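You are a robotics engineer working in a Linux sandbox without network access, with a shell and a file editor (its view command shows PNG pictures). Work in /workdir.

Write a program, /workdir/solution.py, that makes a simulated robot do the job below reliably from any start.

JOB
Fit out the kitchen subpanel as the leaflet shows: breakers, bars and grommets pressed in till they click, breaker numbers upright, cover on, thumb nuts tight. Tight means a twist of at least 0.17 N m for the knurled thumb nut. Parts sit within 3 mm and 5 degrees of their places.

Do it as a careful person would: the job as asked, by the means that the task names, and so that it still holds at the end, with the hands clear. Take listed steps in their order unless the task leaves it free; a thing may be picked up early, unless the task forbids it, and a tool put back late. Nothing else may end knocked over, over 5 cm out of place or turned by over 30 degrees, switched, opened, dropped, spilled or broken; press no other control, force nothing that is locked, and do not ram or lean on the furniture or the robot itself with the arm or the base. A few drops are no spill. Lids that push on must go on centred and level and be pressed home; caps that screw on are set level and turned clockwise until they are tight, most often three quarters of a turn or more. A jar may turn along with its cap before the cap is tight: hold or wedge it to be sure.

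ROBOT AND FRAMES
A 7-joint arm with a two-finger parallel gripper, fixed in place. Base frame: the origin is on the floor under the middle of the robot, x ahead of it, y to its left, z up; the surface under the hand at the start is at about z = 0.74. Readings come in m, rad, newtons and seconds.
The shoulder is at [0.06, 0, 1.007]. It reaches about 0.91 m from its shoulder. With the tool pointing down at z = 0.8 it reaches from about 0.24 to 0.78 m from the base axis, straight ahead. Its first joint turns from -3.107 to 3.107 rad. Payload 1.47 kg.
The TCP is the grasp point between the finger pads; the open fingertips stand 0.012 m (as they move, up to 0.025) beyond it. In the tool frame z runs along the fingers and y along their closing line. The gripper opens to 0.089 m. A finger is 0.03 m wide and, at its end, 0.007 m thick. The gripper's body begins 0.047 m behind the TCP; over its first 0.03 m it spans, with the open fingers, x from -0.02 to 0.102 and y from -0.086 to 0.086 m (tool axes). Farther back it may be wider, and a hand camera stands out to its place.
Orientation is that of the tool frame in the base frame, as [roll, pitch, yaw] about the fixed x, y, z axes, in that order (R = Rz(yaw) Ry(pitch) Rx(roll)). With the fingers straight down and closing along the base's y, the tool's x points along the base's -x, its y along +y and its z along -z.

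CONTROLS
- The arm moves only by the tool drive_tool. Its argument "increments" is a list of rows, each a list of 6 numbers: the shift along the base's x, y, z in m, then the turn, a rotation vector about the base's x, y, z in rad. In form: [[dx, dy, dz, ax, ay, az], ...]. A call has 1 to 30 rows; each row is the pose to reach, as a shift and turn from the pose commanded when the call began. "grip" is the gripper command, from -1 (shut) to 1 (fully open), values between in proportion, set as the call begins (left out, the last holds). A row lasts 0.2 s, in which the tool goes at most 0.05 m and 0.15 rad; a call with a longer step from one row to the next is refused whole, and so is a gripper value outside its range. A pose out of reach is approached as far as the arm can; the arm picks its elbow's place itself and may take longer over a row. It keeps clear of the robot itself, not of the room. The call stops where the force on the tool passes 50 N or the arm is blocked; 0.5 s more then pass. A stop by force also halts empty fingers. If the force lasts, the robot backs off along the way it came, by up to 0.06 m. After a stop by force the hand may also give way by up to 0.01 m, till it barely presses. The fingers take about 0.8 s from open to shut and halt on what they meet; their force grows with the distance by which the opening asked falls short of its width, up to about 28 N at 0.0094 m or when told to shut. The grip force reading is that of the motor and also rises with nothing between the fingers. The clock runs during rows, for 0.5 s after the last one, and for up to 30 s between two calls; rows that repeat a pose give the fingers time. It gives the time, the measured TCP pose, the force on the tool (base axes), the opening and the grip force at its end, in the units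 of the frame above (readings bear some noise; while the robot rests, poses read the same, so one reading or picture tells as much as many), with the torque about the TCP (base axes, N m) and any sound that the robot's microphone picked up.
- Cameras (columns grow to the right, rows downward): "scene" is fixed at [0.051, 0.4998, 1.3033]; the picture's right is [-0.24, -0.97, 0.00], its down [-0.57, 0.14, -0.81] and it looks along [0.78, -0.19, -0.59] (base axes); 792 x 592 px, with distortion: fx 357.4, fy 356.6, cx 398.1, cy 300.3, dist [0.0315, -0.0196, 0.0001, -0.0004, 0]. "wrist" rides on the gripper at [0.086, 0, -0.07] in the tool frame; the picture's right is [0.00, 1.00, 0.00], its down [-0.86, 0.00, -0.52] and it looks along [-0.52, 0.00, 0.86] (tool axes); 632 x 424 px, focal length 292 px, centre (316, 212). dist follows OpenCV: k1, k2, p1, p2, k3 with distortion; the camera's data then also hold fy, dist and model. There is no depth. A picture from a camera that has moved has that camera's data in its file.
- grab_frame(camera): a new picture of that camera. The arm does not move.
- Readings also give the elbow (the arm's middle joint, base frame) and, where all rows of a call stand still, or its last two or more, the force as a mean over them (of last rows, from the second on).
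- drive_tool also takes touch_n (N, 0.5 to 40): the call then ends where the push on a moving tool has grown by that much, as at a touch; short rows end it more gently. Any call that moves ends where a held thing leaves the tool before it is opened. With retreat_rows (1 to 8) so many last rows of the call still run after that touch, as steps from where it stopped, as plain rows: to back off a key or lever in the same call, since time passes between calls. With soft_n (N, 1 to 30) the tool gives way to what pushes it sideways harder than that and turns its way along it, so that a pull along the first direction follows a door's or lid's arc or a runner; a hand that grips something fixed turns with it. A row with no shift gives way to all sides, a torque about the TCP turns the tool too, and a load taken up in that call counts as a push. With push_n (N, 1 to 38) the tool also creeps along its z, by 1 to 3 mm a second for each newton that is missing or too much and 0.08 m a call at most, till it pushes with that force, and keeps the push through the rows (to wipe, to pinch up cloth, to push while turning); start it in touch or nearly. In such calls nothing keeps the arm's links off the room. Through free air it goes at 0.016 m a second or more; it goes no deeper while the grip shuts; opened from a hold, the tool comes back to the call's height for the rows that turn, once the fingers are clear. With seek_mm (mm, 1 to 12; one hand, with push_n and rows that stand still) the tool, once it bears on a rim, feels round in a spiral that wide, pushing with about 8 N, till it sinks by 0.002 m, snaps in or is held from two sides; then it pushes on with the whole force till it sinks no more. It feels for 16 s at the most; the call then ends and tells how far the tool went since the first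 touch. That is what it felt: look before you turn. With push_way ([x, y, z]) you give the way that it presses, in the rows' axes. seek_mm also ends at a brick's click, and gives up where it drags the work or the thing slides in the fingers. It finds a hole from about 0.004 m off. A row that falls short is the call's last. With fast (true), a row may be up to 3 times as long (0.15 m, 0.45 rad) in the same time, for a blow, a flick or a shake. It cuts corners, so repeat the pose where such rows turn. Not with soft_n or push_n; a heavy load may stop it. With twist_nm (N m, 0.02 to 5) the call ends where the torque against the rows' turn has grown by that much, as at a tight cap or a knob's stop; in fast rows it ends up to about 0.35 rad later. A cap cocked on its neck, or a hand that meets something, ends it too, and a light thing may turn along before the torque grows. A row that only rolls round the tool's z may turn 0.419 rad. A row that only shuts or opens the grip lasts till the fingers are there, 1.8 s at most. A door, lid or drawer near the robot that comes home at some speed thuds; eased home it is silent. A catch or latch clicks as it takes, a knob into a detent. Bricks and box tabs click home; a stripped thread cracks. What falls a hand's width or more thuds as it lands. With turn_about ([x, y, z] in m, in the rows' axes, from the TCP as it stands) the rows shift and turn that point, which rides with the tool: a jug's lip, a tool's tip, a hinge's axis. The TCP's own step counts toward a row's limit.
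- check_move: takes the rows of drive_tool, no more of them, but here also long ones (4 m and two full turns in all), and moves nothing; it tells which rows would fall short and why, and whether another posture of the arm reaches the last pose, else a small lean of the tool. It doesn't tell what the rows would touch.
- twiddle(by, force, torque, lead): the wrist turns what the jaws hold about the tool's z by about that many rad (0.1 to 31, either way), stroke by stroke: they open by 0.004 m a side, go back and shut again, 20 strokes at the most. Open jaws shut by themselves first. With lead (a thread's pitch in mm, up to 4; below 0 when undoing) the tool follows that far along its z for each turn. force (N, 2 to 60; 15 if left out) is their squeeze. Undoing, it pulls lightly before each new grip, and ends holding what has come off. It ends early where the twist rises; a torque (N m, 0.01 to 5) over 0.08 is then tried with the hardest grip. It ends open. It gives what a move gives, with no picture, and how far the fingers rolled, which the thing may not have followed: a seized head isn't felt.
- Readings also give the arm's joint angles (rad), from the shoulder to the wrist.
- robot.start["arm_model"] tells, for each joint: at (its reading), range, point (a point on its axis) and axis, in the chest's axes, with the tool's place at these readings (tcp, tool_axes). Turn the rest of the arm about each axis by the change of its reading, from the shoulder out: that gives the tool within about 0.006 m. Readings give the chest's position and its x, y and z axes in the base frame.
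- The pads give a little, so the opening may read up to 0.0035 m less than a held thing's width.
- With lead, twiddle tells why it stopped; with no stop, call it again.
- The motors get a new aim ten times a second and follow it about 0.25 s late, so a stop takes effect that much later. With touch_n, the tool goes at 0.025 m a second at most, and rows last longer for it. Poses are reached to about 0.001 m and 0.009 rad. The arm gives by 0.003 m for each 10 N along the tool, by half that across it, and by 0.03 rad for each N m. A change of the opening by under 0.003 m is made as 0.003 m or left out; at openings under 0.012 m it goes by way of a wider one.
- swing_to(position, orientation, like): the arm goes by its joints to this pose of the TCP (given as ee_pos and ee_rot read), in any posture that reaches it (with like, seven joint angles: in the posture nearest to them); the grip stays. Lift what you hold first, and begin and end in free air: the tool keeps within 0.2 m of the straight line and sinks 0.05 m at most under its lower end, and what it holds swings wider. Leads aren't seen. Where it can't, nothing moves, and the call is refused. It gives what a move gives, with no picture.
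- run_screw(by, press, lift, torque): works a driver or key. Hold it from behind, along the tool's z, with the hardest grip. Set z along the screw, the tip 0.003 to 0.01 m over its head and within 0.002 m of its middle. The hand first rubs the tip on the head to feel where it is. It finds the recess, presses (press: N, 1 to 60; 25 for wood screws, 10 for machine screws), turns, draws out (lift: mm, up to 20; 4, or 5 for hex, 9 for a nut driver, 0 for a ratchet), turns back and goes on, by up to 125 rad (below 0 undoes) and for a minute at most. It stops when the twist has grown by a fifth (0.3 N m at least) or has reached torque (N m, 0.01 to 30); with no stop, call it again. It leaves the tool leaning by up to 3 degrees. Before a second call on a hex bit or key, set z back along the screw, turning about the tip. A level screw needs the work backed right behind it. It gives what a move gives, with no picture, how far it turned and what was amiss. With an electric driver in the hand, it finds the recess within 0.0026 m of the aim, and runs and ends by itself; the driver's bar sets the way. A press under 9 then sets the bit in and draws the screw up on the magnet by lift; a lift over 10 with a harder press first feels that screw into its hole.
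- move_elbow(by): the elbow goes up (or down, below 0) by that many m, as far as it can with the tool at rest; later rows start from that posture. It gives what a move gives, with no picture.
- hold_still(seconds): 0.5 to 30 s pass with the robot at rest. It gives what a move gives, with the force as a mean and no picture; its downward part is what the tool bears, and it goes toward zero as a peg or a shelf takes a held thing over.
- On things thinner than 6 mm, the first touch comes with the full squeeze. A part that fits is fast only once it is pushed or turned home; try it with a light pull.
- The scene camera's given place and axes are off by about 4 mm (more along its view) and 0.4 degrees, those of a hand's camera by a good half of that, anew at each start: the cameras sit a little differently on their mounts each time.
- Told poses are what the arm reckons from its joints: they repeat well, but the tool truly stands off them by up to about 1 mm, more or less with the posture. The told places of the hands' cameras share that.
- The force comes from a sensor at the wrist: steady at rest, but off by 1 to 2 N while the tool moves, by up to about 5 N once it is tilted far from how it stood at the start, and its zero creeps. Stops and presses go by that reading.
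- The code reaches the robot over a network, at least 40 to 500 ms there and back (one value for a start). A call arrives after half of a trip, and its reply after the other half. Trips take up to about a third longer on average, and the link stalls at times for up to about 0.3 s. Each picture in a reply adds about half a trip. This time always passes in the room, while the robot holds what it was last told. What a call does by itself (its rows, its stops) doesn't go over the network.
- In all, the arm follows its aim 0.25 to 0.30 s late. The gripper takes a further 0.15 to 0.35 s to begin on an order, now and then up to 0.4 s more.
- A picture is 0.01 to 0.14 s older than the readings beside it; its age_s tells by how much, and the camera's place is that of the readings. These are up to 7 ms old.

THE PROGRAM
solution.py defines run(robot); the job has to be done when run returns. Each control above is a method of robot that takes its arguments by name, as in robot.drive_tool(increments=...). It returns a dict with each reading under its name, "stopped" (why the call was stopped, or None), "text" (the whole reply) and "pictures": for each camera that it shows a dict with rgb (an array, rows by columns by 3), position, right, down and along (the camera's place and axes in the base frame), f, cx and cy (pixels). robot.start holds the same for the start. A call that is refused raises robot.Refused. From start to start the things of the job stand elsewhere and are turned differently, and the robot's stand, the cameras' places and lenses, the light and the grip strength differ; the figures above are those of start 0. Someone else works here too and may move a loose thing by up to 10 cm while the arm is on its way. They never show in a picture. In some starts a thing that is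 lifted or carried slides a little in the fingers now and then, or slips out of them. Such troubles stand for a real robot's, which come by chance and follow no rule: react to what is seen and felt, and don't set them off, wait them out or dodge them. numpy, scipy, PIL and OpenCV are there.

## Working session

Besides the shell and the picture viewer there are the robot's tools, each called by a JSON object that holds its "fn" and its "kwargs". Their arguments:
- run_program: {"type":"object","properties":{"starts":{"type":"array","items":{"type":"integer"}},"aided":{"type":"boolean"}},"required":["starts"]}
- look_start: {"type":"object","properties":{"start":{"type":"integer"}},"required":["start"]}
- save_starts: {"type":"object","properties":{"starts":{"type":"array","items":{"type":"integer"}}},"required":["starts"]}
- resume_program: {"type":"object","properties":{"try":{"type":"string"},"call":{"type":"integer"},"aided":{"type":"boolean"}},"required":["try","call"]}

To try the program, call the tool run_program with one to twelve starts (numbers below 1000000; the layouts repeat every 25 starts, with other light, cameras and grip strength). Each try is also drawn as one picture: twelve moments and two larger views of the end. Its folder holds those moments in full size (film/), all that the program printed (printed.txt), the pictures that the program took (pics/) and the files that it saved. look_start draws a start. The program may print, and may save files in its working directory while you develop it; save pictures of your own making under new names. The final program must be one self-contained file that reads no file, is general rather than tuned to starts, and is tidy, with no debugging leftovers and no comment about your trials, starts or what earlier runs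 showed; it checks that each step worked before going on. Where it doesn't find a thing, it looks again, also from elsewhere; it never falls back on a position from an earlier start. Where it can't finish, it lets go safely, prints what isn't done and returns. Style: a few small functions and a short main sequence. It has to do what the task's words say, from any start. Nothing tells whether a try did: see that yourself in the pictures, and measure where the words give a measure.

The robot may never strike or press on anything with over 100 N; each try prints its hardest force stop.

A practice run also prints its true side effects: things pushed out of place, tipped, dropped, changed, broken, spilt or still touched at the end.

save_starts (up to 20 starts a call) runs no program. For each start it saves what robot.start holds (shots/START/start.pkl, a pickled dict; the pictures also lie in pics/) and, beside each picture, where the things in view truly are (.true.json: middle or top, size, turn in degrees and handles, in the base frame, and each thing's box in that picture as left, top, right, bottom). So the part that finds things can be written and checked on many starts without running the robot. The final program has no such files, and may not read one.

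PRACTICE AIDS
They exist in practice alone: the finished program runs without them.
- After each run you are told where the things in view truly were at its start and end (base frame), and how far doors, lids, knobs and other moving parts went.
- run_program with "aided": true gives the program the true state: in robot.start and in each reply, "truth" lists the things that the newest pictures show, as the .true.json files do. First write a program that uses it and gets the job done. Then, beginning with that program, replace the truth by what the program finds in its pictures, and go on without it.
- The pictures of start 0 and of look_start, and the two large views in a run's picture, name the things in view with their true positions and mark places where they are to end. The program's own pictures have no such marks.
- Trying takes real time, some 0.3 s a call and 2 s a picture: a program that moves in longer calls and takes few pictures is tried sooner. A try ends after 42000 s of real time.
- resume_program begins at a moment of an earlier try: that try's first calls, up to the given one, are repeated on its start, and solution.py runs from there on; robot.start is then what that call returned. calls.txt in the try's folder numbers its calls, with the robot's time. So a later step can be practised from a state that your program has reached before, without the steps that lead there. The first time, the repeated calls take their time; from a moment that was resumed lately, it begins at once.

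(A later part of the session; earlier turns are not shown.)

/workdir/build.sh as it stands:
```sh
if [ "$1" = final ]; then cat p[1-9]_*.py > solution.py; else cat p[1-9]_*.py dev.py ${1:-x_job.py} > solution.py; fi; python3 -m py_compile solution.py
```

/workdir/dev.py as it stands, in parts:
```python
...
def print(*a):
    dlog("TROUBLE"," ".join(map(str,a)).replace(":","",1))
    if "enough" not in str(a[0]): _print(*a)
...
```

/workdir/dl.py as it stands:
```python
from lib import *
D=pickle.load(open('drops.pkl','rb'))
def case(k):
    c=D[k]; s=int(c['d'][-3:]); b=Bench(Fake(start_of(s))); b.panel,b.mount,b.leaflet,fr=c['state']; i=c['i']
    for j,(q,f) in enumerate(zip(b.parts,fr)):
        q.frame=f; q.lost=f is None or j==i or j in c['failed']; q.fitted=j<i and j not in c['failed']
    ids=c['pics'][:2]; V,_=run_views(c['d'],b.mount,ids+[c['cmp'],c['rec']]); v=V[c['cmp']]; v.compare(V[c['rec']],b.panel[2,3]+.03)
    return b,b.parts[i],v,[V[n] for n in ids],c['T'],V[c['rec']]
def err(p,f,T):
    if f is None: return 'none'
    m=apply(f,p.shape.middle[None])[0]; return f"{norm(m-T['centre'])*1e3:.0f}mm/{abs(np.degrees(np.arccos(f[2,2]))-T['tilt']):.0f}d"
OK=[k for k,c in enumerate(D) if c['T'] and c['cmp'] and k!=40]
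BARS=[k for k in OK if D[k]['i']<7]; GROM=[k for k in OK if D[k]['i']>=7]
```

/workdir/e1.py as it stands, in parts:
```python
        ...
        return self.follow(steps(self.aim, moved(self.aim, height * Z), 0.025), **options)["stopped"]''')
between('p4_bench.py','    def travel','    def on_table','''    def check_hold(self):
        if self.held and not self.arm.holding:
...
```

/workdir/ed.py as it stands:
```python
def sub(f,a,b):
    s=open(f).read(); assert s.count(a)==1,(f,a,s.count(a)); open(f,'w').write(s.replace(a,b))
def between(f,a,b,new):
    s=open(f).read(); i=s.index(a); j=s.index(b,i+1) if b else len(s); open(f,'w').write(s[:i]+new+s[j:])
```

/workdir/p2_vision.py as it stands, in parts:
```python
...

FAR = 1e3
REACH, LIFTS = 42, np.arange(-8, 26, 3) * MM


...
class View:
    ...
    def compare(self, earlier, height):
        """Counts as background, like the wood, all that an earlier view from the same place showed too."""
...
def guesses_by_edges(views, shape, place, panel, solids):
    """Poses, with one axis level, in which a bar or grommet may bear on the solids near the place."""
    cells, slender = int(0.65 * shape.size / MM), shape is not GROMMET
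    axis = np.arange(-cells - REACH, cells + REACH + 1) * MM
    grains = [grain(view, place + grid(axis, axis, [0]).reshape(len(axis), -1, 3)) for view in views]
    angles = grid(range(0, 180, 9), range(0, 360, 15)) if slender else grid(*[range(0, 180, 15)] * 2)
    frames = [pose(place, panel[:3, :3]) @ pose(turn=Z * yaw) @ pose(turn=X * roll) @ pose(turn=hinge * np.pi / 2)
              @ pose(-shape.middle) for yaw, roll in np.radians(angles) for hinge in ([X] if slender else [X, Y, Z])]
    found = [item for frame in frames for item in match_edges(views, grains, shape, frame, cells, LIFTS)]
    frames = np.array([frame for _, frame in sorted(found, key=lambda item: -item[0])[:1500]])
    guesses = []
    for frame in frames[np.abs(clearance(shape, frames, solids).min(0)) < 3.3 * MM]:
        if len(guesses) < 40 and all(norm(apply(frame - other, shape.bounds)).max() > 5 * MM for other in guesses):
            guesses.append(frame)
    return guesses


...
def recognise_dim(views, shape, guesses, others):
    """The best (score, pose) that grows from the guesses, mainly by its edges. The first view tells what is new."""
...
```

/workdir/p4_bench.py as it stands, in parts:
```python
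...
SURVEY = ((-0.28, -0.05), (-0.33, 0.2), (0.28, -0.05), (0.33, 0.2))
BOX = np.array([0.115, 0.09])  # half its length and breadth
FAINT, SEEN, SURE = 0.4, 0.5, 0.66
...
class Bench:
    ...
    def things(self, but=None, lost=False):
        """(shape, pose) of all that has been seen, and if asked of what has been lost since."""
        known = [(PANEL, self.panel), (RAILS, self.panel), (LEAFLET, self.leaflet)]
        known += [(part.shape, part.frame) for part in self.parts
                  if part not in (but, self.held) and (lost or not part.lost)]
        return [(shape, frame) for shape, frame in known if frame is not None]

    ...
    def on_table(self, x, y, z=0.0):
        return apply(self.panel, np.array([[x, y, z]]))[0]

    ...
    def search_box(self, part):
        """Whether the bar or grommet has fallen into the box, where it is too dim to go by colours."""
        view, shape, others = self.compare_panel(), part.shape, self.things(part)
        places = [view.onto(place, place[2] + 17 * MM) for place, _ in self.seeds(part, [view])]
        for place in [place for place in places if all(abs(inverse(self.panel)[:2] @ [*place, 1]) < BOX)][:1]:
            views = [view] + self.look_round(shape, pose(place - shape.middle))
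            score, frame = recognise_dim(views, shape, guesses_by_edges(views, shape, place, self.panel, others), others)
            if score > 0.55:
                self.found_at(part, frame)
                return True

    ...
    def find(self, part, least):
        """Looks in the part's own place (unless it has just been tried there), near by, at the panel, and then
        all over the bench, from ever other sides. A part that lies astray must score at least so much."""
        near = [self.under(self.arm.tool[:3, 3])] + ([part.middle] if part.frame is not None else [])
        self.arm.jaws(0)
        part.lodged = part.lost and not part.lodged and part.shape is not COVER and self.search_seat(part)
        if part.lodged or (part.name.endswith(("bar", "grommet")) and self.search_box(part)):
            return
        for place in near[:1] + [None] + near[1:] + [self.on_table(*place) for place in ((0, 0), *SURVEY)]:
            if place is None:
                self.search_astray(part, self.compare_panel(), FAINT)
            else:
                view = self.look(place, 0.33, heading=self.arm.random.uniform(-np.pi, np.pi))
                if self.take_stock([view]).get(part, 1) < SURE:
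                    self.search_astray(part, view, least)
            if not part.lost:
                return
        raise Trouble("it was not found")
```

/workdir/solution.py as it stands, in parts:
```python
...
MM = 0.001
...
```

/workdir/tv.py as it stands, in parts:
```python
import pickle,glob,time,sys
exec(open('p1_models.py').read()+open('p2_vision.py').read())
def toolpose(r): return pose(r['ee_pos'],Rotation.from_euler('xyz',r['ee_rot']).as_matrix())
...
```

{"fn": "run_program", "kwargs": {"starts": [314,315,316,317,318,319,320,321], "aided": true}}

```text
start 314: the program ran to its end; ended at 1570 s after 679 calls; force stops 0; side effects: none; picture: runs/031_start314/film.png
truly, at the start (base frame, m): steel panel cover middle [0.408, 0.206, 0.764], turned -36.0 degrees; grey double breaker middle [0.062, 0.527, 0.771], turned 159.0 degrees; red breaker middle [0.202, 0.767, 0.752], turned -73.0 degrees; blue breaker middle [0.108, 0.749, 0.752], turned -5.0 degrees; red breaker middle [0.13, 0.605, 0.752], turned 50.0 degrees; yellow breaker middle [0.037, 0.704, 0.752], turned -80.0 degrees; white neutral bar middle [0.671, 0.294, 0.747], turned -162.0 degrees; green ground bar middle [0.592, 0.353, 0.747], turned -26.0 degrees; cable grommet middle [0.468, 0.371, 0.748], turned -28.0 degrees; cable grommet middle [0.569, 0.261, 0.748], turned 138.0 degrees; knurled thumb nut middle [0.111, 0.411, 0.748], turned 149.0 degrees; knurled thumb nut middle [0.008, 0.573, 0.748], turned -28.0 degrees; subpanel leaflet middle [0.456, 0.626, 0.873], turned -51.0 degrees
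truly, at the end (base frame, m): steel panel cover middle [0.408, 0.206, 0.764], turned -36.0 degrees; grey double breaker middle [0.25, 0.478, 0.793], turned -45.0 degrees; red breaker middle [0.28, 0.448, 0.793], turned -45.0 degrees; blue breaker middle [0.3, 0.429, 0.793], turned -45.0 degrees; red breaker middle [0.32, 0.409, 0.793], turned -45.0 degrees; yellow breaker middle [0.339, 0.389, 0.793], turned -45.0 degrees; white neutral bar middle [0.203, 0.419, 0.77], turned -45.0 degrees; green ground bar middle [0.271, 0.351, 0.77], turned 135.0 degrees; cable grommet middle [0.247, 0.344, 0.769], turned -37.0 degrees; cable grommet middle [0.171, 0.397, 0.788], turned -45.0 degrees; knurled thumb nut middle [0.111, 0.411, 0.748], turned 149.0 degrees; knurled thumb nut middle [0.008, 0.573, 0.748], turned -28.0 degrees; subpanel leaflet middle [0.456, 0.626, 0.873], turned -51.0 degrees
right red breaker: it slipped out of the fingers
yellow breaker: it slipped out of the fingers
yellow breaker: it slipped out of the fingers
white bar: the grip missed
DROP green bar
green bar: it slipped out of the fingers
DROP left grommet
left grommet: it slipped out of the fingers
DROP right grommet
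right grommet: it slipped out of the fingers
right grommet: there is no way to take it
right grommet: it is caught
right grommet: there is no way to take it
right grommet: there is no way to take it
right grommet: there is no way to take it
right grommet: there is no way to take it
the right grommet could not be fitted
NOT DONE ['right grommet']

start 315: the program ran to its end; ended at 1762 s after 686 calls; force stops 0; side effects: none; picture: runs/031_start315/film.png
truly, at the start (base frame, m): steel panel cover middle [0.385, -0.233, 0.764], turned -90.0 degrees; grey double breaker middle [0.566, 0.265, 0.771], turned 128.0 degrees; red breaker middle [0.293, 0.15, 0.752], turned 6.0 degrees; blue breaker middle [0.489, 0.4, 0.752], turned 22.0 degrees; red breaker middle [0.723, 0.328, 0.752], turned -118.0 degrees; yellow breaker middle [0.397, 0.236, 0.752], turned 79.0 degrees; white neutral bar middle [0.529, -0.258, 0.747], turned -82.0 degrees; green ground bar middle [0.639, -0.26, 0.747], turned -50.0 degrees; cable grommet middle [0.48, 0.22, 0.748], turned 95.0 degrees; cable grommet middle [0.642, -0.329, 0.748], turned -168.0 degrees; knurled thumb nut middle [0.57, 0.138, 0.748], turned 13.0 degrees; knurled thumb nut middle [0.379, 0.334, 0.748], turned 10.0 degrees; chrome bell cover middle [0.44, -0.45, 0.758], turned -90.0 degrees; chrome bell cover middle [0.35, -0.45, 0.758], turned -90.0 degrees
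truly, at the end (base frame, m): steel panel cover middle [0.385, -0.233, 0.764], turned -90.0 degrees; grey double breaker middle [0.465, 0.111, 0.793], turned -90.0 degrees; red breaker middle [0.465, 0.013, 0.793], turned -90.0 degrees; blue breaker middle [0.465, 0.041, 0.793], turned -90.0 degrees; red breaker middle [0.465, 0.069, 0.793], turned -90.0 degrees; yellow breaker middle [0.465, -0.015, 0.793], turned -90.0 degrees; white neutral bar middle [0.39, 0.103, 0.77], turned 90.0 degrees; green ground bar middle [0.39, 0.007, 0.77], turned 90.0 degrees; cable grommet middle [0.48, 0.22, 0.748], turned 95.0 degrees; cable grommet middle [0.365, 0.125, 0.769], turned -87.0 degrees; knurled thumb nut middle [0.57, 0.138, 0.748], turned 13.0 degrees; knurled thumb nut middle [0.379, 0.334, 0.748], turned 10.0 degrees; subpanel leaflet middle [0.741, 0.029, 0.873], turned -92.0 degrees
blue breaker: it slipped out of the fingers
DROP green bar
green bar: it slipped out of the fingers
green bar: it slipped out of the fingers
green bar: it slipped out of the fingers
DROP left grommet
left grommet: it slipped out of the fingers
left grommet: the grip missed
left grommet: something is in the way of the fingers
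left grommet: there is no way to take it
left grommet: the grip missed
left grommet: the grip missed
left grommet: the grip missed
the left grommet could not be fitted
NOT DONE ['left grommet', 'right grommet']

start 316: the program ran to its end; ended at 1771 s after 641 calls; force stops 0; side effects: none; picture: runs/031_start316/film.png
truly, at the start (base frame, m): steel panel cover middle [0.435, -0.083, 0.764], turned -90.0 degrees; grey double breaker middle [0.51, 0.458, 0.771], turned 52.0 degrees; red breaker middle [0.32, 0.365, 0.752], turned -178.0 degrees; blue breaker middle [0.484, 0.551, 0.752], turned 44.0 degrees; red breaker middle [0.347, 0.216, 0.752], turned 3.0 degrees; yellow breaker middle [0.371, 0.492, 0.771], turned -111.0 degrees; white neutral bar middle [0.626, -0.137, 0.747], turned -136.0 degrees; green ground bar middle [0.593, -0.045, 0.747], turned 158.0 degrees; cable grommet middle [0.616, 0.066, 0.748], turned 127.0 degrees; cable grommet middle [0.616, 0.24, 0.748], turned -88.0 degrees; knurled thumb nut middle [0.595, 0.433, 0.748], turned 73.0 degrees; knurled thumb nut middle [0.443, 0.366, 0.748], turned -68.0 degrees
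truly, at the end (base frame, m): steel panel cover middle [0.435, -0.083, 0.764], turned -90.0 degrees; grey double breaker middle [0.515, 0.261, 0.793], turned -90.0 degrees; red breaker middle [0.515, 0.163, 0.793], turned -90.0 degrees; blue breaker middle [0.515, 0.191, 0.793], turned -90.0 degrees; red breaker middle [0.515, 0.219, 0.793], turned -90.0 degrees; yellow breaker middle [0.515, 0.135, 0.793], turned -90.0 degrees; white neutral bar middle [0.44, 0.253, 0.77], turned 90.0 degrees; green ground bar middle [0.44, 0.157, 0.77], turned -90.0 degrees; cable grommet middle [0.616, 0.066, 0.748], turned 127.0 degrees; cable grommet middle [0.464, 0.298, 0.77], turned 125.0 degrees; knurled thumb nut middle [0.595, 0.433, 0.748], turned 73.0 degrees; knurled thumb nut middle [0.48, 0.445, 0.748], turned -68.0 degrees; subpanel leaflet middle [0.767, 0.27, 0.873], turned -88.0 degrees
right red breaker: it slipped out of the fingers
white bar: it slipped out of the fingers
DROP white bar
white bar: it slipped out of the fingers
green bar: it slipped out of the fingers
DROP left grommet
left grommet: it slipped out of the fingers
left grommet: something is in the way of the fingers
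left grommet: there is no way to take it
left grommet: the grip missed
left grommet: the grip missed
left grommet: something is in the way of the fingers
left grommet: there is no way to take it
the left grommet could not be fitted
NOT DONE ['left grommet', 'right grommet']

start 317: the program ran to its end; ended at 2096 s after 864 calls; force stops 0; side effects: none; picture: runs/031_start317/film.png
truly, at the start (base frame, m): steel panel cover middle [0.437, 0.178, 0.764], turned -45.0 degrees; grey double breaker middle [0.067, 0.515, 0.771], turned 179.0 degrees; red breaker middle [0.139, 0.33, 0.771], turned 45.0 degrees; blue breaker middle [0.058, 0.688, 0.752], turned -66.0 degrees; red breaker middle [0.115, 0.628, 0.752], turned 125.0 degrees; yellow breaker middle [-0.002, 0.448, 0.752], turned -138.0 degrees; white neutral bar middle [0.694, 0.379, 0.747], turned -26.0 degrees; green ground bar middle [0.663, 0.27, 0.747], turned 30.0 degrees; cable grommet middle [0.588, 0.373, 0.748], turned 3.0 degrees; cable grommet middle [0.584, 0.297, 0.748], turned 71.0 degrees; knurled thumb nut middle [0.276, 0.585, 0.748], turned -65.0 degrees; knurled thumb nut middle [0.163, 0.543, 0.748], turned 162.0 degrees; subpanel leaflet middle [0.397, 0.662, 0.873], turned -43.0 degrees
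truly, at the end (base frame, m): steel panel cover middle [0.437, 0.178, 0.764], turned -45.0 degrees; grey double breaker middle [0.25, 0.478, 0.793], turned -45.0 degrees; red breaker middle [0.32, 0.409, 0.793], turned -45.0 degrees; blue breaker middle [0.3, 0.429, 0.793], turned -45.0 degrees; red breaker middle [0.28, 0.448, 0.793], turned -45.0 degrees; yellow breaker middle [0.339, 0.389, 0.793], turned -45.0 degrees; white neutral bar middle [0.203, 0.419, 0.77], turned -45.0 degrees; green ground bar middle [0.271, 0.351, 0.77], turned 135.0 degrees; cable grommet middle [0.171, 0.397, 0.788], turned 135.0 degrees; cable grommet middle [0.248, 0.319, 0.788], turned -45.0 degrees; knurled thumb nut middle [0.276, 0.585, 0.748], turned -65.0 degrees; knurled thumb nut middle [0.163, 0.543, 0.748], turned 162.0 degrees; subpanel leaflet middle [0.397, 0.662, 0.873], turned -43.0 degrees
DROP white bar
white bar: it slipped out of the fingers
green bar: it did not click
green bar: it did not click
green bar: it did not click
green bar: it did not click
DROP left grommet
left grommet: it slipped out of the fingers
left grommet: the grip missed
left grommet: the grip missed
DROP right grommet
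right grommet: it slipped out of the fingers
NOT DONE []

start 318: the program ran to its end; ended at 2425 s after 805 calls; force stops 0; side effects: none; picture: runs/031_start318/film.png
truly, at the start (base frame, m): steel panel cover middle [0.437, 0.249, 0.764], turned -45.0 degrees; grey double breaker middle [0.176, 0.724, 0.771], turned -26.0 degrees; red breaker middle [0.1, 0.629, 0.752], turned -145.0 degrees; blue breaker middle [-0.024, 0.673, 0.752], turned 10.0 degrees; red breaker middle [0.367, 0.612, 0.752], turned 52.0 degrees; yellow breaker middle [0.146, 0.423, 0.752], turned -141.0 degrees; white neutral bar middle [0.642, 0.275, 0.747], turned 31.0 degrees; green ground bar middle [0.558, 0.406, 0.747], turned -69.0 degrees; cable grommet middle [0.488, 0.507, 0.748], turned 158.0 degrees; cable grommet middle [0.608, 0.342, 0.748], turned -34.0 degrees; knurled thumb nut middle [0.278, 0.654, 0.748], turned -78.0 degrees; knurled thumb nut middle [0.079, 0.712, 0.748], turned -138.0 degrees; subpanel leaflet middle [0.517, 0.679, 0.873], turned -43.0 degrees
truly, at the end (base frame, m): steel panel cover middle [0.437, 0.249, 0.764], turned -45.0 degrees; grey double breaker middle [0.25, 0.549, 0.793], turned -45.0 degrees; red breaker middle [0.32, 0.479, 0.793], turned -45.0 degrees; blue breaker middle [0.3, 0.499, 0.793], turned -45.0 degrees; red breaker middle [0.28, 0.519, 0.793], turned -45.0 degrees; yellow breaker middle [0.339, 0.46, 0.793], turned -45.0 degrees; white neutral bar middle [0.203, 0.49, 0.77], turned -45.0 degrees; green ground bar middle [0.271, 0.422, 0.77], turned 135.0 degrees; cable grommet middle [0.488, 0.507, 0.748], turned 158.0 degrees; cable grommet middle [0.149, 0.505, 0.769], turned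 137.0 degrees; knurled thumb nut middle [0.278, 0.654, 0.748], turned -78.0 degrees; knurled thumb nut middle [0.079, 0.712, 0.748], turned -138.0 degrees; subpanel leaflet middle [0.517, 0.679, 0.873], turned -43.0 degrees
left red breaker: it slipped out of the fingers
left red breaker: it slipped out of the fingers
right red breaker: it slipped out of the fingers
yellow breaker: it slipped out of the fingers
yellow breaker: it does not go into its place
DROP green bar
green bar: it slipped out of the fingers
DROP left grommet
left grommet: it slipped out of the fingers
left grommet: the grip missed
left grommet: the grip missed
left grommet: it is not where it was
left grommet: the grip missed
left grommet: it is caught
left grommet: it is caught
the left grommet could not be fitted
NOT DONE ['left grommet', 'right grommet']

start 319: the program ran to its end; ended at 1742 s after 676 calls; force stops 0; side effects: none; picture: runs/031_start319/film.png
truly, at the start (base frame, m): steel panel cover middle [0.437, 0.178, 0.764], turned -45.0 degrees; grey double breaker middle [0.187, 0.611, 0.771], turned -86.0 degrees; red breaker middle [0.204, 0.264, 0.752], turned 56.0 degrees; blue breaker middle [0.07, 0.708, 0.752], turned -9.0 degrees; red breaker middle [0.062, 0.456, 0.752], turned 128.0 degrees; yellow breaker middle [-0.002, 0.587, 0.752], turned 112.0 degrees; white neutral bar middle [0.548, 0.302, 0.747], turned 52.0 degrees; green ground bar middle [0.513, 0.39, 0.747], turned -56.0 degrees; cable grommet middle [0.644, 0.426, 0.748], turned -48.0 degrees; cable grommet middle [0.584, 0.255, 0.748], turned 176.0 degrees; knurled thumb nut middle [0.384, 0.482, 0.748], turned 151.0 degrees; knurled thumb nut middle [0.143, 0.527,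 0.748], turned -52.0 degrees; chrome bell cover middle [0.566, 0.0, 0.758], turned -45.0 degrees; chrome bell cover middle [0.629, 0.064, 0.758], turned -45.0 degrees; brass bonnet nut middle [0.619, -0.053, 0.747], turned -45.0 degrees
truly, at the end (base frame, m): steel panel cover middle [0.437, 0.178, 0.764], turned -45.0 degrees; grey double breaker middle [0.25, 0.478, 0.793], turned -45.0 degrees; red breaker middle [0.28, 0.448, 0.793], turned -45.0 degrees; blue breaker middle [0.3, 0.429, 0.793], turned -45.0 degrees; red breaker middle [0.32, 0.409, 0.793], turned -45.0 degrees; yellow breaker middle [0.339, 0.389, 0.793], turned -45.0 degrees; white neutral bar middle [0.203, 0.419, 0.77], turned 135.0 degrees; green ground bar middle [0.271, 0.351, 0.77], turned 135.0 degrees; cable grommet middle [0.224, 0.373, 0.772], turned -123.0 degrees; cable grommet middle [0.573, 0.256, 0.748], turned 176.0 degrees; knurled thumb nut middle [0.384, 0.482, 0.748], turned 151.0 degrees; knurled thumb nut middle [0.143, 0.527, 0.748], turned -52.0 degrees; subpanel leaflet middle [0.48, 0.66, 0.873], turned -48.0 degrees
left red breaker: it slipped out of the fingers
left red breaker: it slipped out of the fingers
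yellow breaker: it slipped out of the fingers
white bar: it slipped out of the fingers
DROP white bar
white bar: it slipped out of the fingers
white bar: it slipped out of the fingers
green bar: it slipped out of the fingers
DROP left grommet
left grommet: it slipped out of the fingers
left grommet: there is no way to take it
left grommet: there is no way to take it
left grommet: there is no way to take it
left grommet: there is no way to take it
left grommet: there is no way to take it
left grommet: there is no way to take it
the left grommet could not be fitted
NOT DONE ['left grommet', 'right grommet']

start 320: the program ran to its end; ended at 2350 s after 914 calls; force stops 0; side effects: none; picture: runs/031_start320/film.png
truly, at the start (base frame, m): steel panel cover middle [0.485, -0.133, 0.764], turned -90.0 degrees; grey double breaker middle [0.464, 0.513, 0.771], turned 85.0 degrees; red breaker middle [0.545, 0.374, 0.752], turned -56.0 degrees; blue breaker middle [0.359, 0.389, 0.752], turned 31.0 degrees; red breaker middle [0.386, 0.135, 0.752], turned 5.0 degrees; yellow breaker middle [0.437, 0.392, 0.752], turned -174.0 degrees; white neutral bar middle [0.702, -0.236, 0.747], turned -169.0 degrees; green ground bar middle [0.785, -0.156, 0.747], turned -32.0 degrees; cable grommet middle [0.64, -0.05, 0.748], turned 72.0 degrees; cable grommet middle [0.646, -0.16, 0.748], turned -118.0 degrees; knurled thumb nut middle [0.615, 0.459, 0.748], turned 171.0 degrees; knurled thumb nut middle [0.678, 0.273, 0.748], turned -174.0 degrees; chrome bell cover middle [0.45, -0.35, 0.758], turned -90.0 degrees; brass bonnet nut middle [0.45, -0.425, 0.747], turned -90.0 degrees; chrome bell cover middle [0.54, -0.35, 0.758], turned -90.0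 degrees; brass bonnet nut middle [0.53, -0.425, 0.747], turned -90.0 degrees
truly, at the end (base frame, m): steel panel cover middle [0.485, -0.133, 0.764], turned -90.0 degrees; grey double breaker middle [0.565, 0.211, 0.793], turned -90.0 degrees; red breaker middle [0.565, 0.169, 0.793], turned -90.0 degrees; blue breaker middle [0.565, 0.141, 0.793], turned -90.0 degrees; red breaker middle [0.565, 0.113, 0.793], turned -90.0 degrees; yellow breaker middle [0.565, 0.085, 0.793], turned -90.0 degrees; white neutral bar middle [0.49, 0.203, 0.77], turned 90.0 degrees; green ground bar middle [0.49, 0.107, 0.77], turned -90.0 degrees; cable grommet middle [0.468, 0.257, 0.77], turned 180.0 degrees; cable grommet middle [0.646, -0.16, 0.748], turned -118.0 degrees; knurled thumb nut middle [0.615, 0.459, 0.748], turned 171.0 degrees; knurled thumb nut middle [0.664, 0.266, 0.748], turned -180.0 degrees; subpanel leaflet middle [0.845, 0.152, 0.873], turned -79.0 degrees
grey breaker: it slipped out of the fingers
left red breaker: it slipped out of the fingers
left red breaker: it slipped out of the fingers
left red breaker: it slipped out of the fingers
yellow breaker: it slipped out of the fingers
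yellow breaker: it slipped out of the fingers
yellow breaker: it slipped out of the fingers
green bar: it slipped out of the fingers
DROP green bar
green bar: it slipped out of the fingers
DROP left grommet
left grommet: it slipped out of the fingers
left grommet: it is caught
the left grommet could not be fitted
NOT DONE ['left grommet', 'right grommet']

start 321: the program ran to its end; ended at 2473 s after 937 calls; force stops 0; side effects: none; picture: runs/031_start321/film.png
truly, at the start (base frame, m): steel panel cover middle [0.472, 0.214, 0.764], turned -45.0 degrees; grey double breaker middle [0.166, 0.691, 0.771], turned -129.0 degrees; red breaker middle [0.379, 0.57, 0.771], turned 38.0 degrees; blue breaker middle [-0.008, 0.611, 0.752], turned 8.0 degrees; red breaker middle [0.071, 0.481, 0.752], turned 128.0 degrees; yellow breaker middle [0.141, 0.561, 0.752], turned -68.0 degrees; white neutral bar middle [0.732, 0.395, 0.747], turned 122.0 degrees; green ground bar middle [0.606, 0.331, 0.747], turned -137.0 degrees; cable grommet middle [0.488, 0.383, 0.748], turned 41.0 degrees; cable grommet middle [0.483, 0.503, 0.748], turned -145.0 degrees; knurled thumb nut middle [0.229, 0.622, 0.748], turned -74.0 degrees; knurled thumb nut middle [0.311, 0.81, 0.748], turned -101.0 degrees
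truly, at the end (base frame, m): steel panel cover middle [0.472, 0.214, 0.764], turned -45.0 degrees; grey double breaker middle [0.286, 0.513, 0.793], turned -45.0 degrees; red breaker middle [0.315, 0.484, 0.793], turned -45.0 degrees; blue breaker middle [0.335, 0.464, 0.793], turned -45.0 degrees; red breaker middle [0.355, 0.444, 0.793], turned -45.0 degrees; yellow breaker middle [0.375, 0.424, 0.793], turned -45.0 degrees; white neutral bar middle [0.238, 0.455, 0.77], turned -45.0 degrees; green ground bar middle [0.306, 0.387, 0.77], turned -45.0 degrees; cable grommet middle [0.206, 0.432, 0.788], turned -45.0 degrees; cable grommet middle [0.261, 0.409, 0.771], turned -107.0 degrees; knurled thumb nut middle [0.223, 0.624, 0.752], turned -73.0 degrees; knurled thumb nut middle [0.311, 0.81, 0.748], turned -101.0 degrees; subpanel leaflet middle [0.553, 0.617, 0.873], turned -45.0 degrees
grey breaker: it slipped out of the fingers
grey breaker: it is not where it was
yellow breaker: it slipped out of the fingers
white bar: it slipped out of the fingers
DROP white bar
white bar: it slipped out of the fingers
white bar: it is caught
green bar: it has slid in the fingers
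DROP left grommet
left grommet: it slipped out of the fingers
left grommet: there is no room for the fingers
left grommet: it is not where it was
left grommet: there is no room for the fingers
DROP right grommet
right grommet: it slipped out of the fingers
right grommet: it slipped out of the fingers
right grommet: there is no way to take it
right grommet: the grip missed
right grommet: there is no way to take it
right grommet: there is no way to take it
right grommet: there is no way to take it
the right grommet could not be fitted
NOT DONE ['right grommet']
```

```bash
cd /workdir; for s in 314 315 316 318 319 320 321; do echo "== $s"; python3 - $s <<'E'
import sys,re
L=open(f'runs/031_start{sys.argv[1]}/log.txt').read().split('\n')
i=max(j for j,l in enumerate(L) if l.startswith('DROP'))
out=[]
for l in L[i:]:
    if 'recognise_dim' in l: out.append('DIM '+re.sub(r'.*\] \(\'','',l).replace('[','').replace(']','').replace(',',''))
    elif l.startswith('MOVE'): out.append(' '.join(l.split()[3:5]))
    elif l.startswith('PUSH'): out.append('PUSH')
    elif l.startswith('TROUBLE'): out.append('!'+' '.join(l.split()[3:7]))
    elif 'search_astray' in l: out.append('AST')
print(' | '.join(out)[:900])
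E
done
```

```text
== 314
!it slipped out of | DIM 0.73' (36.5 -71.6 29.2 -173.1 1.4 1.0)) | !there is no way | DIM 0.62' (34.1 -72.2 37.8 -177.1 -6.6 60.6)) | 31 11.8 | !it is caught | DIM 0.76' (36.8 -72.1 28.9 -172.8 -2.2 -0.2)) | !there is no way | DIM 0.72' (36.9 -71.5 28.6 -173.0 -0.2 -0.2)) | !there is no way | DIM 0.76' (36.6 -71.4 28.9 -173.0 -0.7 -0.5)) | !there is no way | DIM 0.72' (36.9 -71.9 28.5 -172.6 -1.3 -0.5)) | !there is no way | !enough | !grommet could not be
== 315
!it slipped out of | DIM 0.52' (-70.0 -75.2 28.1 -177.7 0.2 -0.5)) | AST | 35 12.9 | !the grip missed | DIM 0.56' (-64.2 -71.0 41.9 178.6 48.2 -174.9)) | 30 7.4 | !something is in the | DIM 0.44' (-67.1 -64.1 33.6 175.2 2.0 106.6)) | AST | !there is no way | DIM 0.54' (-65.7 -73.0 32.0 -177.8 -83.6 -177.4)) | AST | 28 3.8 | !the grip missed | DIM 0.53' (-70.4 -75.2 28.9 -178.0 -0.8 1.1)) | AST | 36 6.3 | !the grip missed | DIM 0.48' (-59.1 -62.5 33.2 -176.1 0.5 30.2)) | AST | 30 3.3 | !the grip missed | !enough | !grommet could not be
== 316
!it slipped out of | DIM 0.54' (-89.5 -27.1 32.1 -165.8 3.9 167.8)) | AST | 28 8.7 | !something is in the | DIM 0.55' (-93.3 -26.0 29.0 179.8 -12.3 -89.5)) | 27 1.4 | !there is no way | DIM 0.54' (-92.9 -26.2 30.3 -179.7 -14.2 -90.6)) | AST | 16 4.1 | !the grip missed | DIM 0.54' (-93.2 -26.1 30.2 -179.7 -14.1 -90.0)) | AST | 31 3.9 | !the grip missed | DIM 0.56' (-86.0 -27.8 35.9 176.8 12.1 76.0)) | 29 17.1 | !something is in the | DIM 0.56' (-90.9 -27.9 33.8 172.1 10.6 74.8)) | !there is no way | !enough | !enough | !enough | !grommet could not be
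== 318
!it slipped out of | DIM 0.52' (-76.8 -77.5 57.3 -180.0 -14.9 180.0)) | AST | 30 1.6 | !the grip missed | DIM 0.51' (-71.7 -73.6 56.9 -143.8 0.1 -2.9)) | AST | 35 4.0 | !the grip missed | DIM 0.53' (-82.5 -78.5 53.2 178.8 -16.2 -176.7)) | AST | !it is not where | DIM 0.00' False) | AST | 28 3.0 | !the grip missed | DIM 0.70' (-90.8 -76.1 29.4 -175.5 -0.5 0.5)) | 28 14.0 | !it is caught | DIM 0.73' (-96.6 -77.5 28.7 -178.5 0.2 -0.1)) | 28 10.8 | !it is caught | !enough | !grommet could not be
== 319
!it slipped out of | DIM 0.76' (0.1 -67.4 32.5 80.9 -7.6 160.1)) | !there is no way | DIM 0.70' (-0.1 -67.3 32.2 80.4 -7.5 160.4)) | !there is no way | DIM 0.68' (-0.1 -67.5 31.5 80.7 -7.0 159.3)) | !there is no way | DIM 0.69' (-0.1 -67.7 31.0 80.0 -6.9 160.2)) | !there is no way | DIM 0.69' (0.1 -67.6 32.6 79.6 -7.3 160.1)) | !there is no way | DIM 0.69' (0.1 -67.4 31.6 79.8 -7.2 160.1)) | !there is no way | !enough | !grommet could not be
== 320
!it slipped out of | DIM 0.71' (-99.1 -68.4 30.0 5.4 84.9 -84.5)) | 27 16.2 | !it is caught | DIM 0.62' (-99.4 -71.3 30.1 68.9 77.8 -21.9)) | PUSH | DIM 0.74' (-100.5 -68.2 31.1 8.9 86.2 -82.2)) | PUSH | DIM 0.71' (-102.1 -69.6 30.3 103.4 89.8 12.3)) | PUSH | DIM 0.59' (-102.4 -68.4 31.2 -85.1 77.0 -175.5)) | PUSH | DIM 0.73' (-102.2 -72.2 29.8 49.7 88.9 -40.8)) | PUSH | !enough | !enough | !enough | !enough | !enough | !enough | !enough | !enough | !grommet could not be
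== 321
!it slipped out of | DIM 0.72' (2.4 -67.8 33.1 38.0 -15.9 161.8)) | 38 15.4 | !it slipped out of | DIM 0.70' (0.3 -66.5 31.3 67.4 -16.3 147.2)) | !there is no way | DIM 0.00' False) | AST | 16 2.4 | !the grip missed | DIM 0.72' (0.4 -66.7 31.1 66.7 -16.2 146.5)) | !there is no way | DIM 0.70' (0.4 -66.6 31.1 67.7 -16.4 146.7)) | !there is no way | DIM 0.72' (0.5 -66.6 31.2 67.1 -16.0 147.2)) | !there is no way | !enough | !grommet could not be
```

```bash
cd /workdir && for s in 314 315 316 317 318 319 320 321; do python3 - $s <<'E'
import sys,re
L=open(f'runs/031_start{sys.argv[1]}/log.txt').read().split('\n')
out=[]
for l in L:
    if l.startswith('DROP') and 'grommet' in l: break
    if l.startswith('DROP'): out.append('DROP')
    elif 'recognise_dim' in l: out.append('DIM '+' '.join(re.sub(r'.*\] \(\'','',l).replace('[','').replace(']','').replace(',','').split()[:4]))
    elif l.startswith('TROUBLE') and 'bar' in l: out.append('!'+' '.join(l.split()[1:2]+l.split()[4:7]))
    elif 'search_seat' in l and 'True' in l: out.append('SEAT')
    elif 'search_astray' in l and 'bar' in l: out.append('AST')
print(sys.argv[1],' | '.join(out)[:700])
E
done
python3 - <<'E'
L=open('/workdir/runs/031_start317/log.txt').read().split('\n')
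i=[j for j,l in enumerate(L) if 'did not click' in l]
keep=[l for l in L[i[0]-30:i[-1]+120] if l.startswith(('MOVE','TROUBLE','   left','   gauge','   seated','   down','   [sight','   [search'))or 'snap' in l]
print('\n'.join(l[:110] for l in keep[:48]))
E
for d in runs/027_*; do tail -1 $d/calls.txt | cut -c1-40; done | tr '\n' ';'; ls -ld --time-style=full-iso runs/026_* runs/027_* runs/031_* | awk '{print $7,$9}' | cut -c1-5,19- | sort -k2 | awk 'NR%4==1'
```

```text
314 SEAT | !white grip missed | DIM 0.00' False) | DROP | !green slipped out of | DIM 0.70' (3.9 -32.2 31.4 | DIM 0.00' False) | AST
315 DROP | !green slipped out of | DIM 0.69' (18.6 -47.9 29.2 | DIM 0.00' False) | !green slipped out of | !green slipped out of | AST
316 !white slipped out of | DIM 0.00' False) | DROP | !white slipped out of | DIM 0.73' (-32.4 -56.5 28.8 | DIM 0.00' False) | !green slipped out of
317 DROP | !white slipped out of | DIM 0.80' (-42.3 -71.3 24.9 | !green did not click | DIM 0.00' False) | !green did not click | DIM 0.00' False) | !green did not click | DIM 0.00' False) | !green did not click | DIM 0.00' False) | DIM 0.00' False)
318 DROP | !green slipped out of | DIM 0.47' (57.7 -75.7 49.9 | AST | DIM 0.00' False) | AST | DIM 0.00' False)
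319 !white slipped out of | DIM 0.00' False) | DROP | !white slipped out of | DIM 0.87' (-52.6 -37.2 29.9 | !white slipped out of | DIM 0.88' (-71.8 -33.5 32.3 | DIM 0.00' False) | !green slipped out of | DIM 0.00' False)
320 !green slipped out of | DIM 0.00' False) | DROP | !green slipped out of | DIM 0.88' (55.2 -70.4 23.9 | DIM 0.00' False)
321 !white slipped out of | AST | DROP | !white slipped out of | DIM 0.86' (-51.0 -51.9 27.9 | !white is caught | DIM 0.87' (-51.3 -50.8 28.9 | DIM 0.00' False) | !green has slid in
   left -0.0
   gauge [ -2.7  -0.2   1.4   0.2 -39.3  -0.6]
   left 5.6
   left 10.5
   down [-0.7 -0.   0.5 -1.4 -0.3  1.6]
TROUBLE green bar it did not click
   [sight 0.5s] ('green bar', ([417.7, 188.3, -0.0], [75.0, -0.1, -0.1]))
MOVE green bar 14 1.9 True tilt 0 
   left -0.6
   gauge [ -1.3  -0.2   0.1  -0.8 -11.    0.5]
   left 7.4
   left 11.5
   down [-0.8  0.2  1.5 -2.   1.3  0.5]
TROUBLE green bar it did not click
   [sight 0.4s] ('green bar', ([416.7, 187.1, -0.1], [75.1, -0.0, -0.1]))
MOVE green bar 14 3.4 True tilt 0 
   left -0.3
   gauge [ -0.9  -0.1   0.1  -0.2 -11.2   1.5]
   left 7.5
   left 9.2
   left 11.3
   down [-0.9  0.1  1.3  0.1  2.9 -1.2]
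TROUBLE green bar it did not click
   [sight 0.4s] ('green bar', ([415.5, 185.7, -0.1], [75.4, -0.0, -0.1]))
MOVE green bar 14 4.9 True tilt 0 
   left -0.4
   gauge [ -1.9  -0.2   0.2   0.2 -23.8  -0.4]
   left 7.6
   left 9.1
   left 11.7
   down [-1.   0.3  1.7 -2.7 -1.6 -1.4]
TROUBLE green bar it did not click
   [sight 0.5s] ('green bar', ([414.1, 184.1, -0.1], [75.4, -0.0, -0.1]))
MOVE green bar 14 6.4 True tilt 0 
   left -0.5
   gauge [-0.5 -0.3  0.4 -0.8 -5.3  2.1]
   left 8.4
   left 10.3
   left 8.3
   left 10.2
   left 7.7
   left 4.9
529 drive_tool {'increments': ([-2.8, -4.6, -36.0, 0.0, 0.0, 0.0], 25), 'touch_n': 22} t 1121.1 [0.2727, 0.350
   seated [ 1.9 -1.9 -0.5 -5.3 -7.3 -3.2]
   [sight 0.7s] ('left grommet', ([246.9, 199.5, 8.5], [89.9, 42.0, 89.8]))
MOVE left grommet 30 1.7 False tilt -35 
   left -0.1
   gauge [ 5.   0.1 -4.5  0.  28.8  0.6]
541 1323.2 s grab_frame;412 1172.5 s drive_tool;545 1441.7 s grab_frame;427 1198.6 s grab_frame;600 1389.3 s grab_frame;502 1293.3 s grab_frame;748 1788.2 s grab_frame;542 1397.1 s grab_frame;599 1472.2 s grab_frame;536 1293.6 s grab_frame;458 1302.6 s grab_frame;508 1280.3 s grab_frame;18:38 runs/026_start267
20:09 runs/027_start277
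20:24 runs/027_start281
20:01 runs/027_start295
03:52 runs/031_start316
04:19 runs/031_start320
```

```bash
cd /workdir && export OMP_NUM_THREADS=1 OPENBLAS_NUM_THREADS=1; python3 - <<'E'
from ed import *
sub('p4_bench.py','''            score, frame = recognise_dim(views, shape, guesses_by_edges(views, shape, place, self.panel, others), others)
            if score > 0.55:
''','''            guesses = guesses_by_edges(views, shape, place, self.panel, others)
            score, frame = recognise_dim(views, shape, guesses, others)
            if score > SEEN:
''')
sub('p2_vision.py','FAR = 1e3\nREACH, LIFTS = 42, np.arange(-8, 26, 3) * MM\n','FAR = 1e3\n')
sub('p2_vision.py','''    axis = np.arange(-cells - REACH, cells + REACH + 1) * MM
''','''    axis, lifts = np.arange(-cells - 42, cells + 43) * MM, np.arange(-8, 26, 3) * MM
''')
sub('p2_vision.py','frame, cells, LIFTS)]','frame, cells, lifts)]')
sub('p4_bench.py','BOX = np.array([0.115, 0.09])  # half its length and breadth','BOX = np.array([0.115, 0.09])  # half the length and breadth of the panel\'s box')
sub('p4_bench.py','''"""Looks in the part's own place (unless it has just been tried there), near by, at the panel, and then
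        all over the bench, from ever other sides. A part that lies astray must score at least so much."""''','''"""Looks in the part's own place (unless it has just been tried there), in the box, near by, at the panel, and
        then all over the bench, from ever other sides. A part that lies astray must score at least so much."""''')
E
sh build.sh final; awk 'length>120{print FILENAME": "FNR}' solution.py; python3 -m pyflakes solution.py 2>/dev/null; grep -nE "dlog|truth|pickle|open\(|DEV|REACH|LIFTS" solution.py; wc -l solution.py
cat > t72.py <<'E'
from dl import *
for k in (0,20):
    b,p,v,close,T,_=case(k); b.compare_panel=lambda:v; b.look_round=lambda s,f:close
    print(k,b.search_box(p),p.astray,err(p,p.frame,T))
b,p,v,close,T,rec=case(20); rec.compare(rec,b.panel[2,3]+.03); b.compare_panel=lambda:rec; b.look_round=lambda s,f:close; print('nothing new',b.search_box(p),p.lost)
b,p,v,close,T,rec=case(20); print('no guesses',recognise_dim([v]+close,p.shape,[],b.things(p)))
far=b.on_table(.9,.9,.03); print('out of view',len(guesses_by_edges([v]+close,p.shape,far,b.panel,b.things(p))))
E
python3 t72.py; cp solution.py old/final_e.py; mkdir -p old/c15; cp p?_*.py old/c15/
```

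```text
1702 solution.py
0 True True 1mm/1d
20 True True 1mm/0d
nothing new None True
no guesses (0, None)
out of view 0
```

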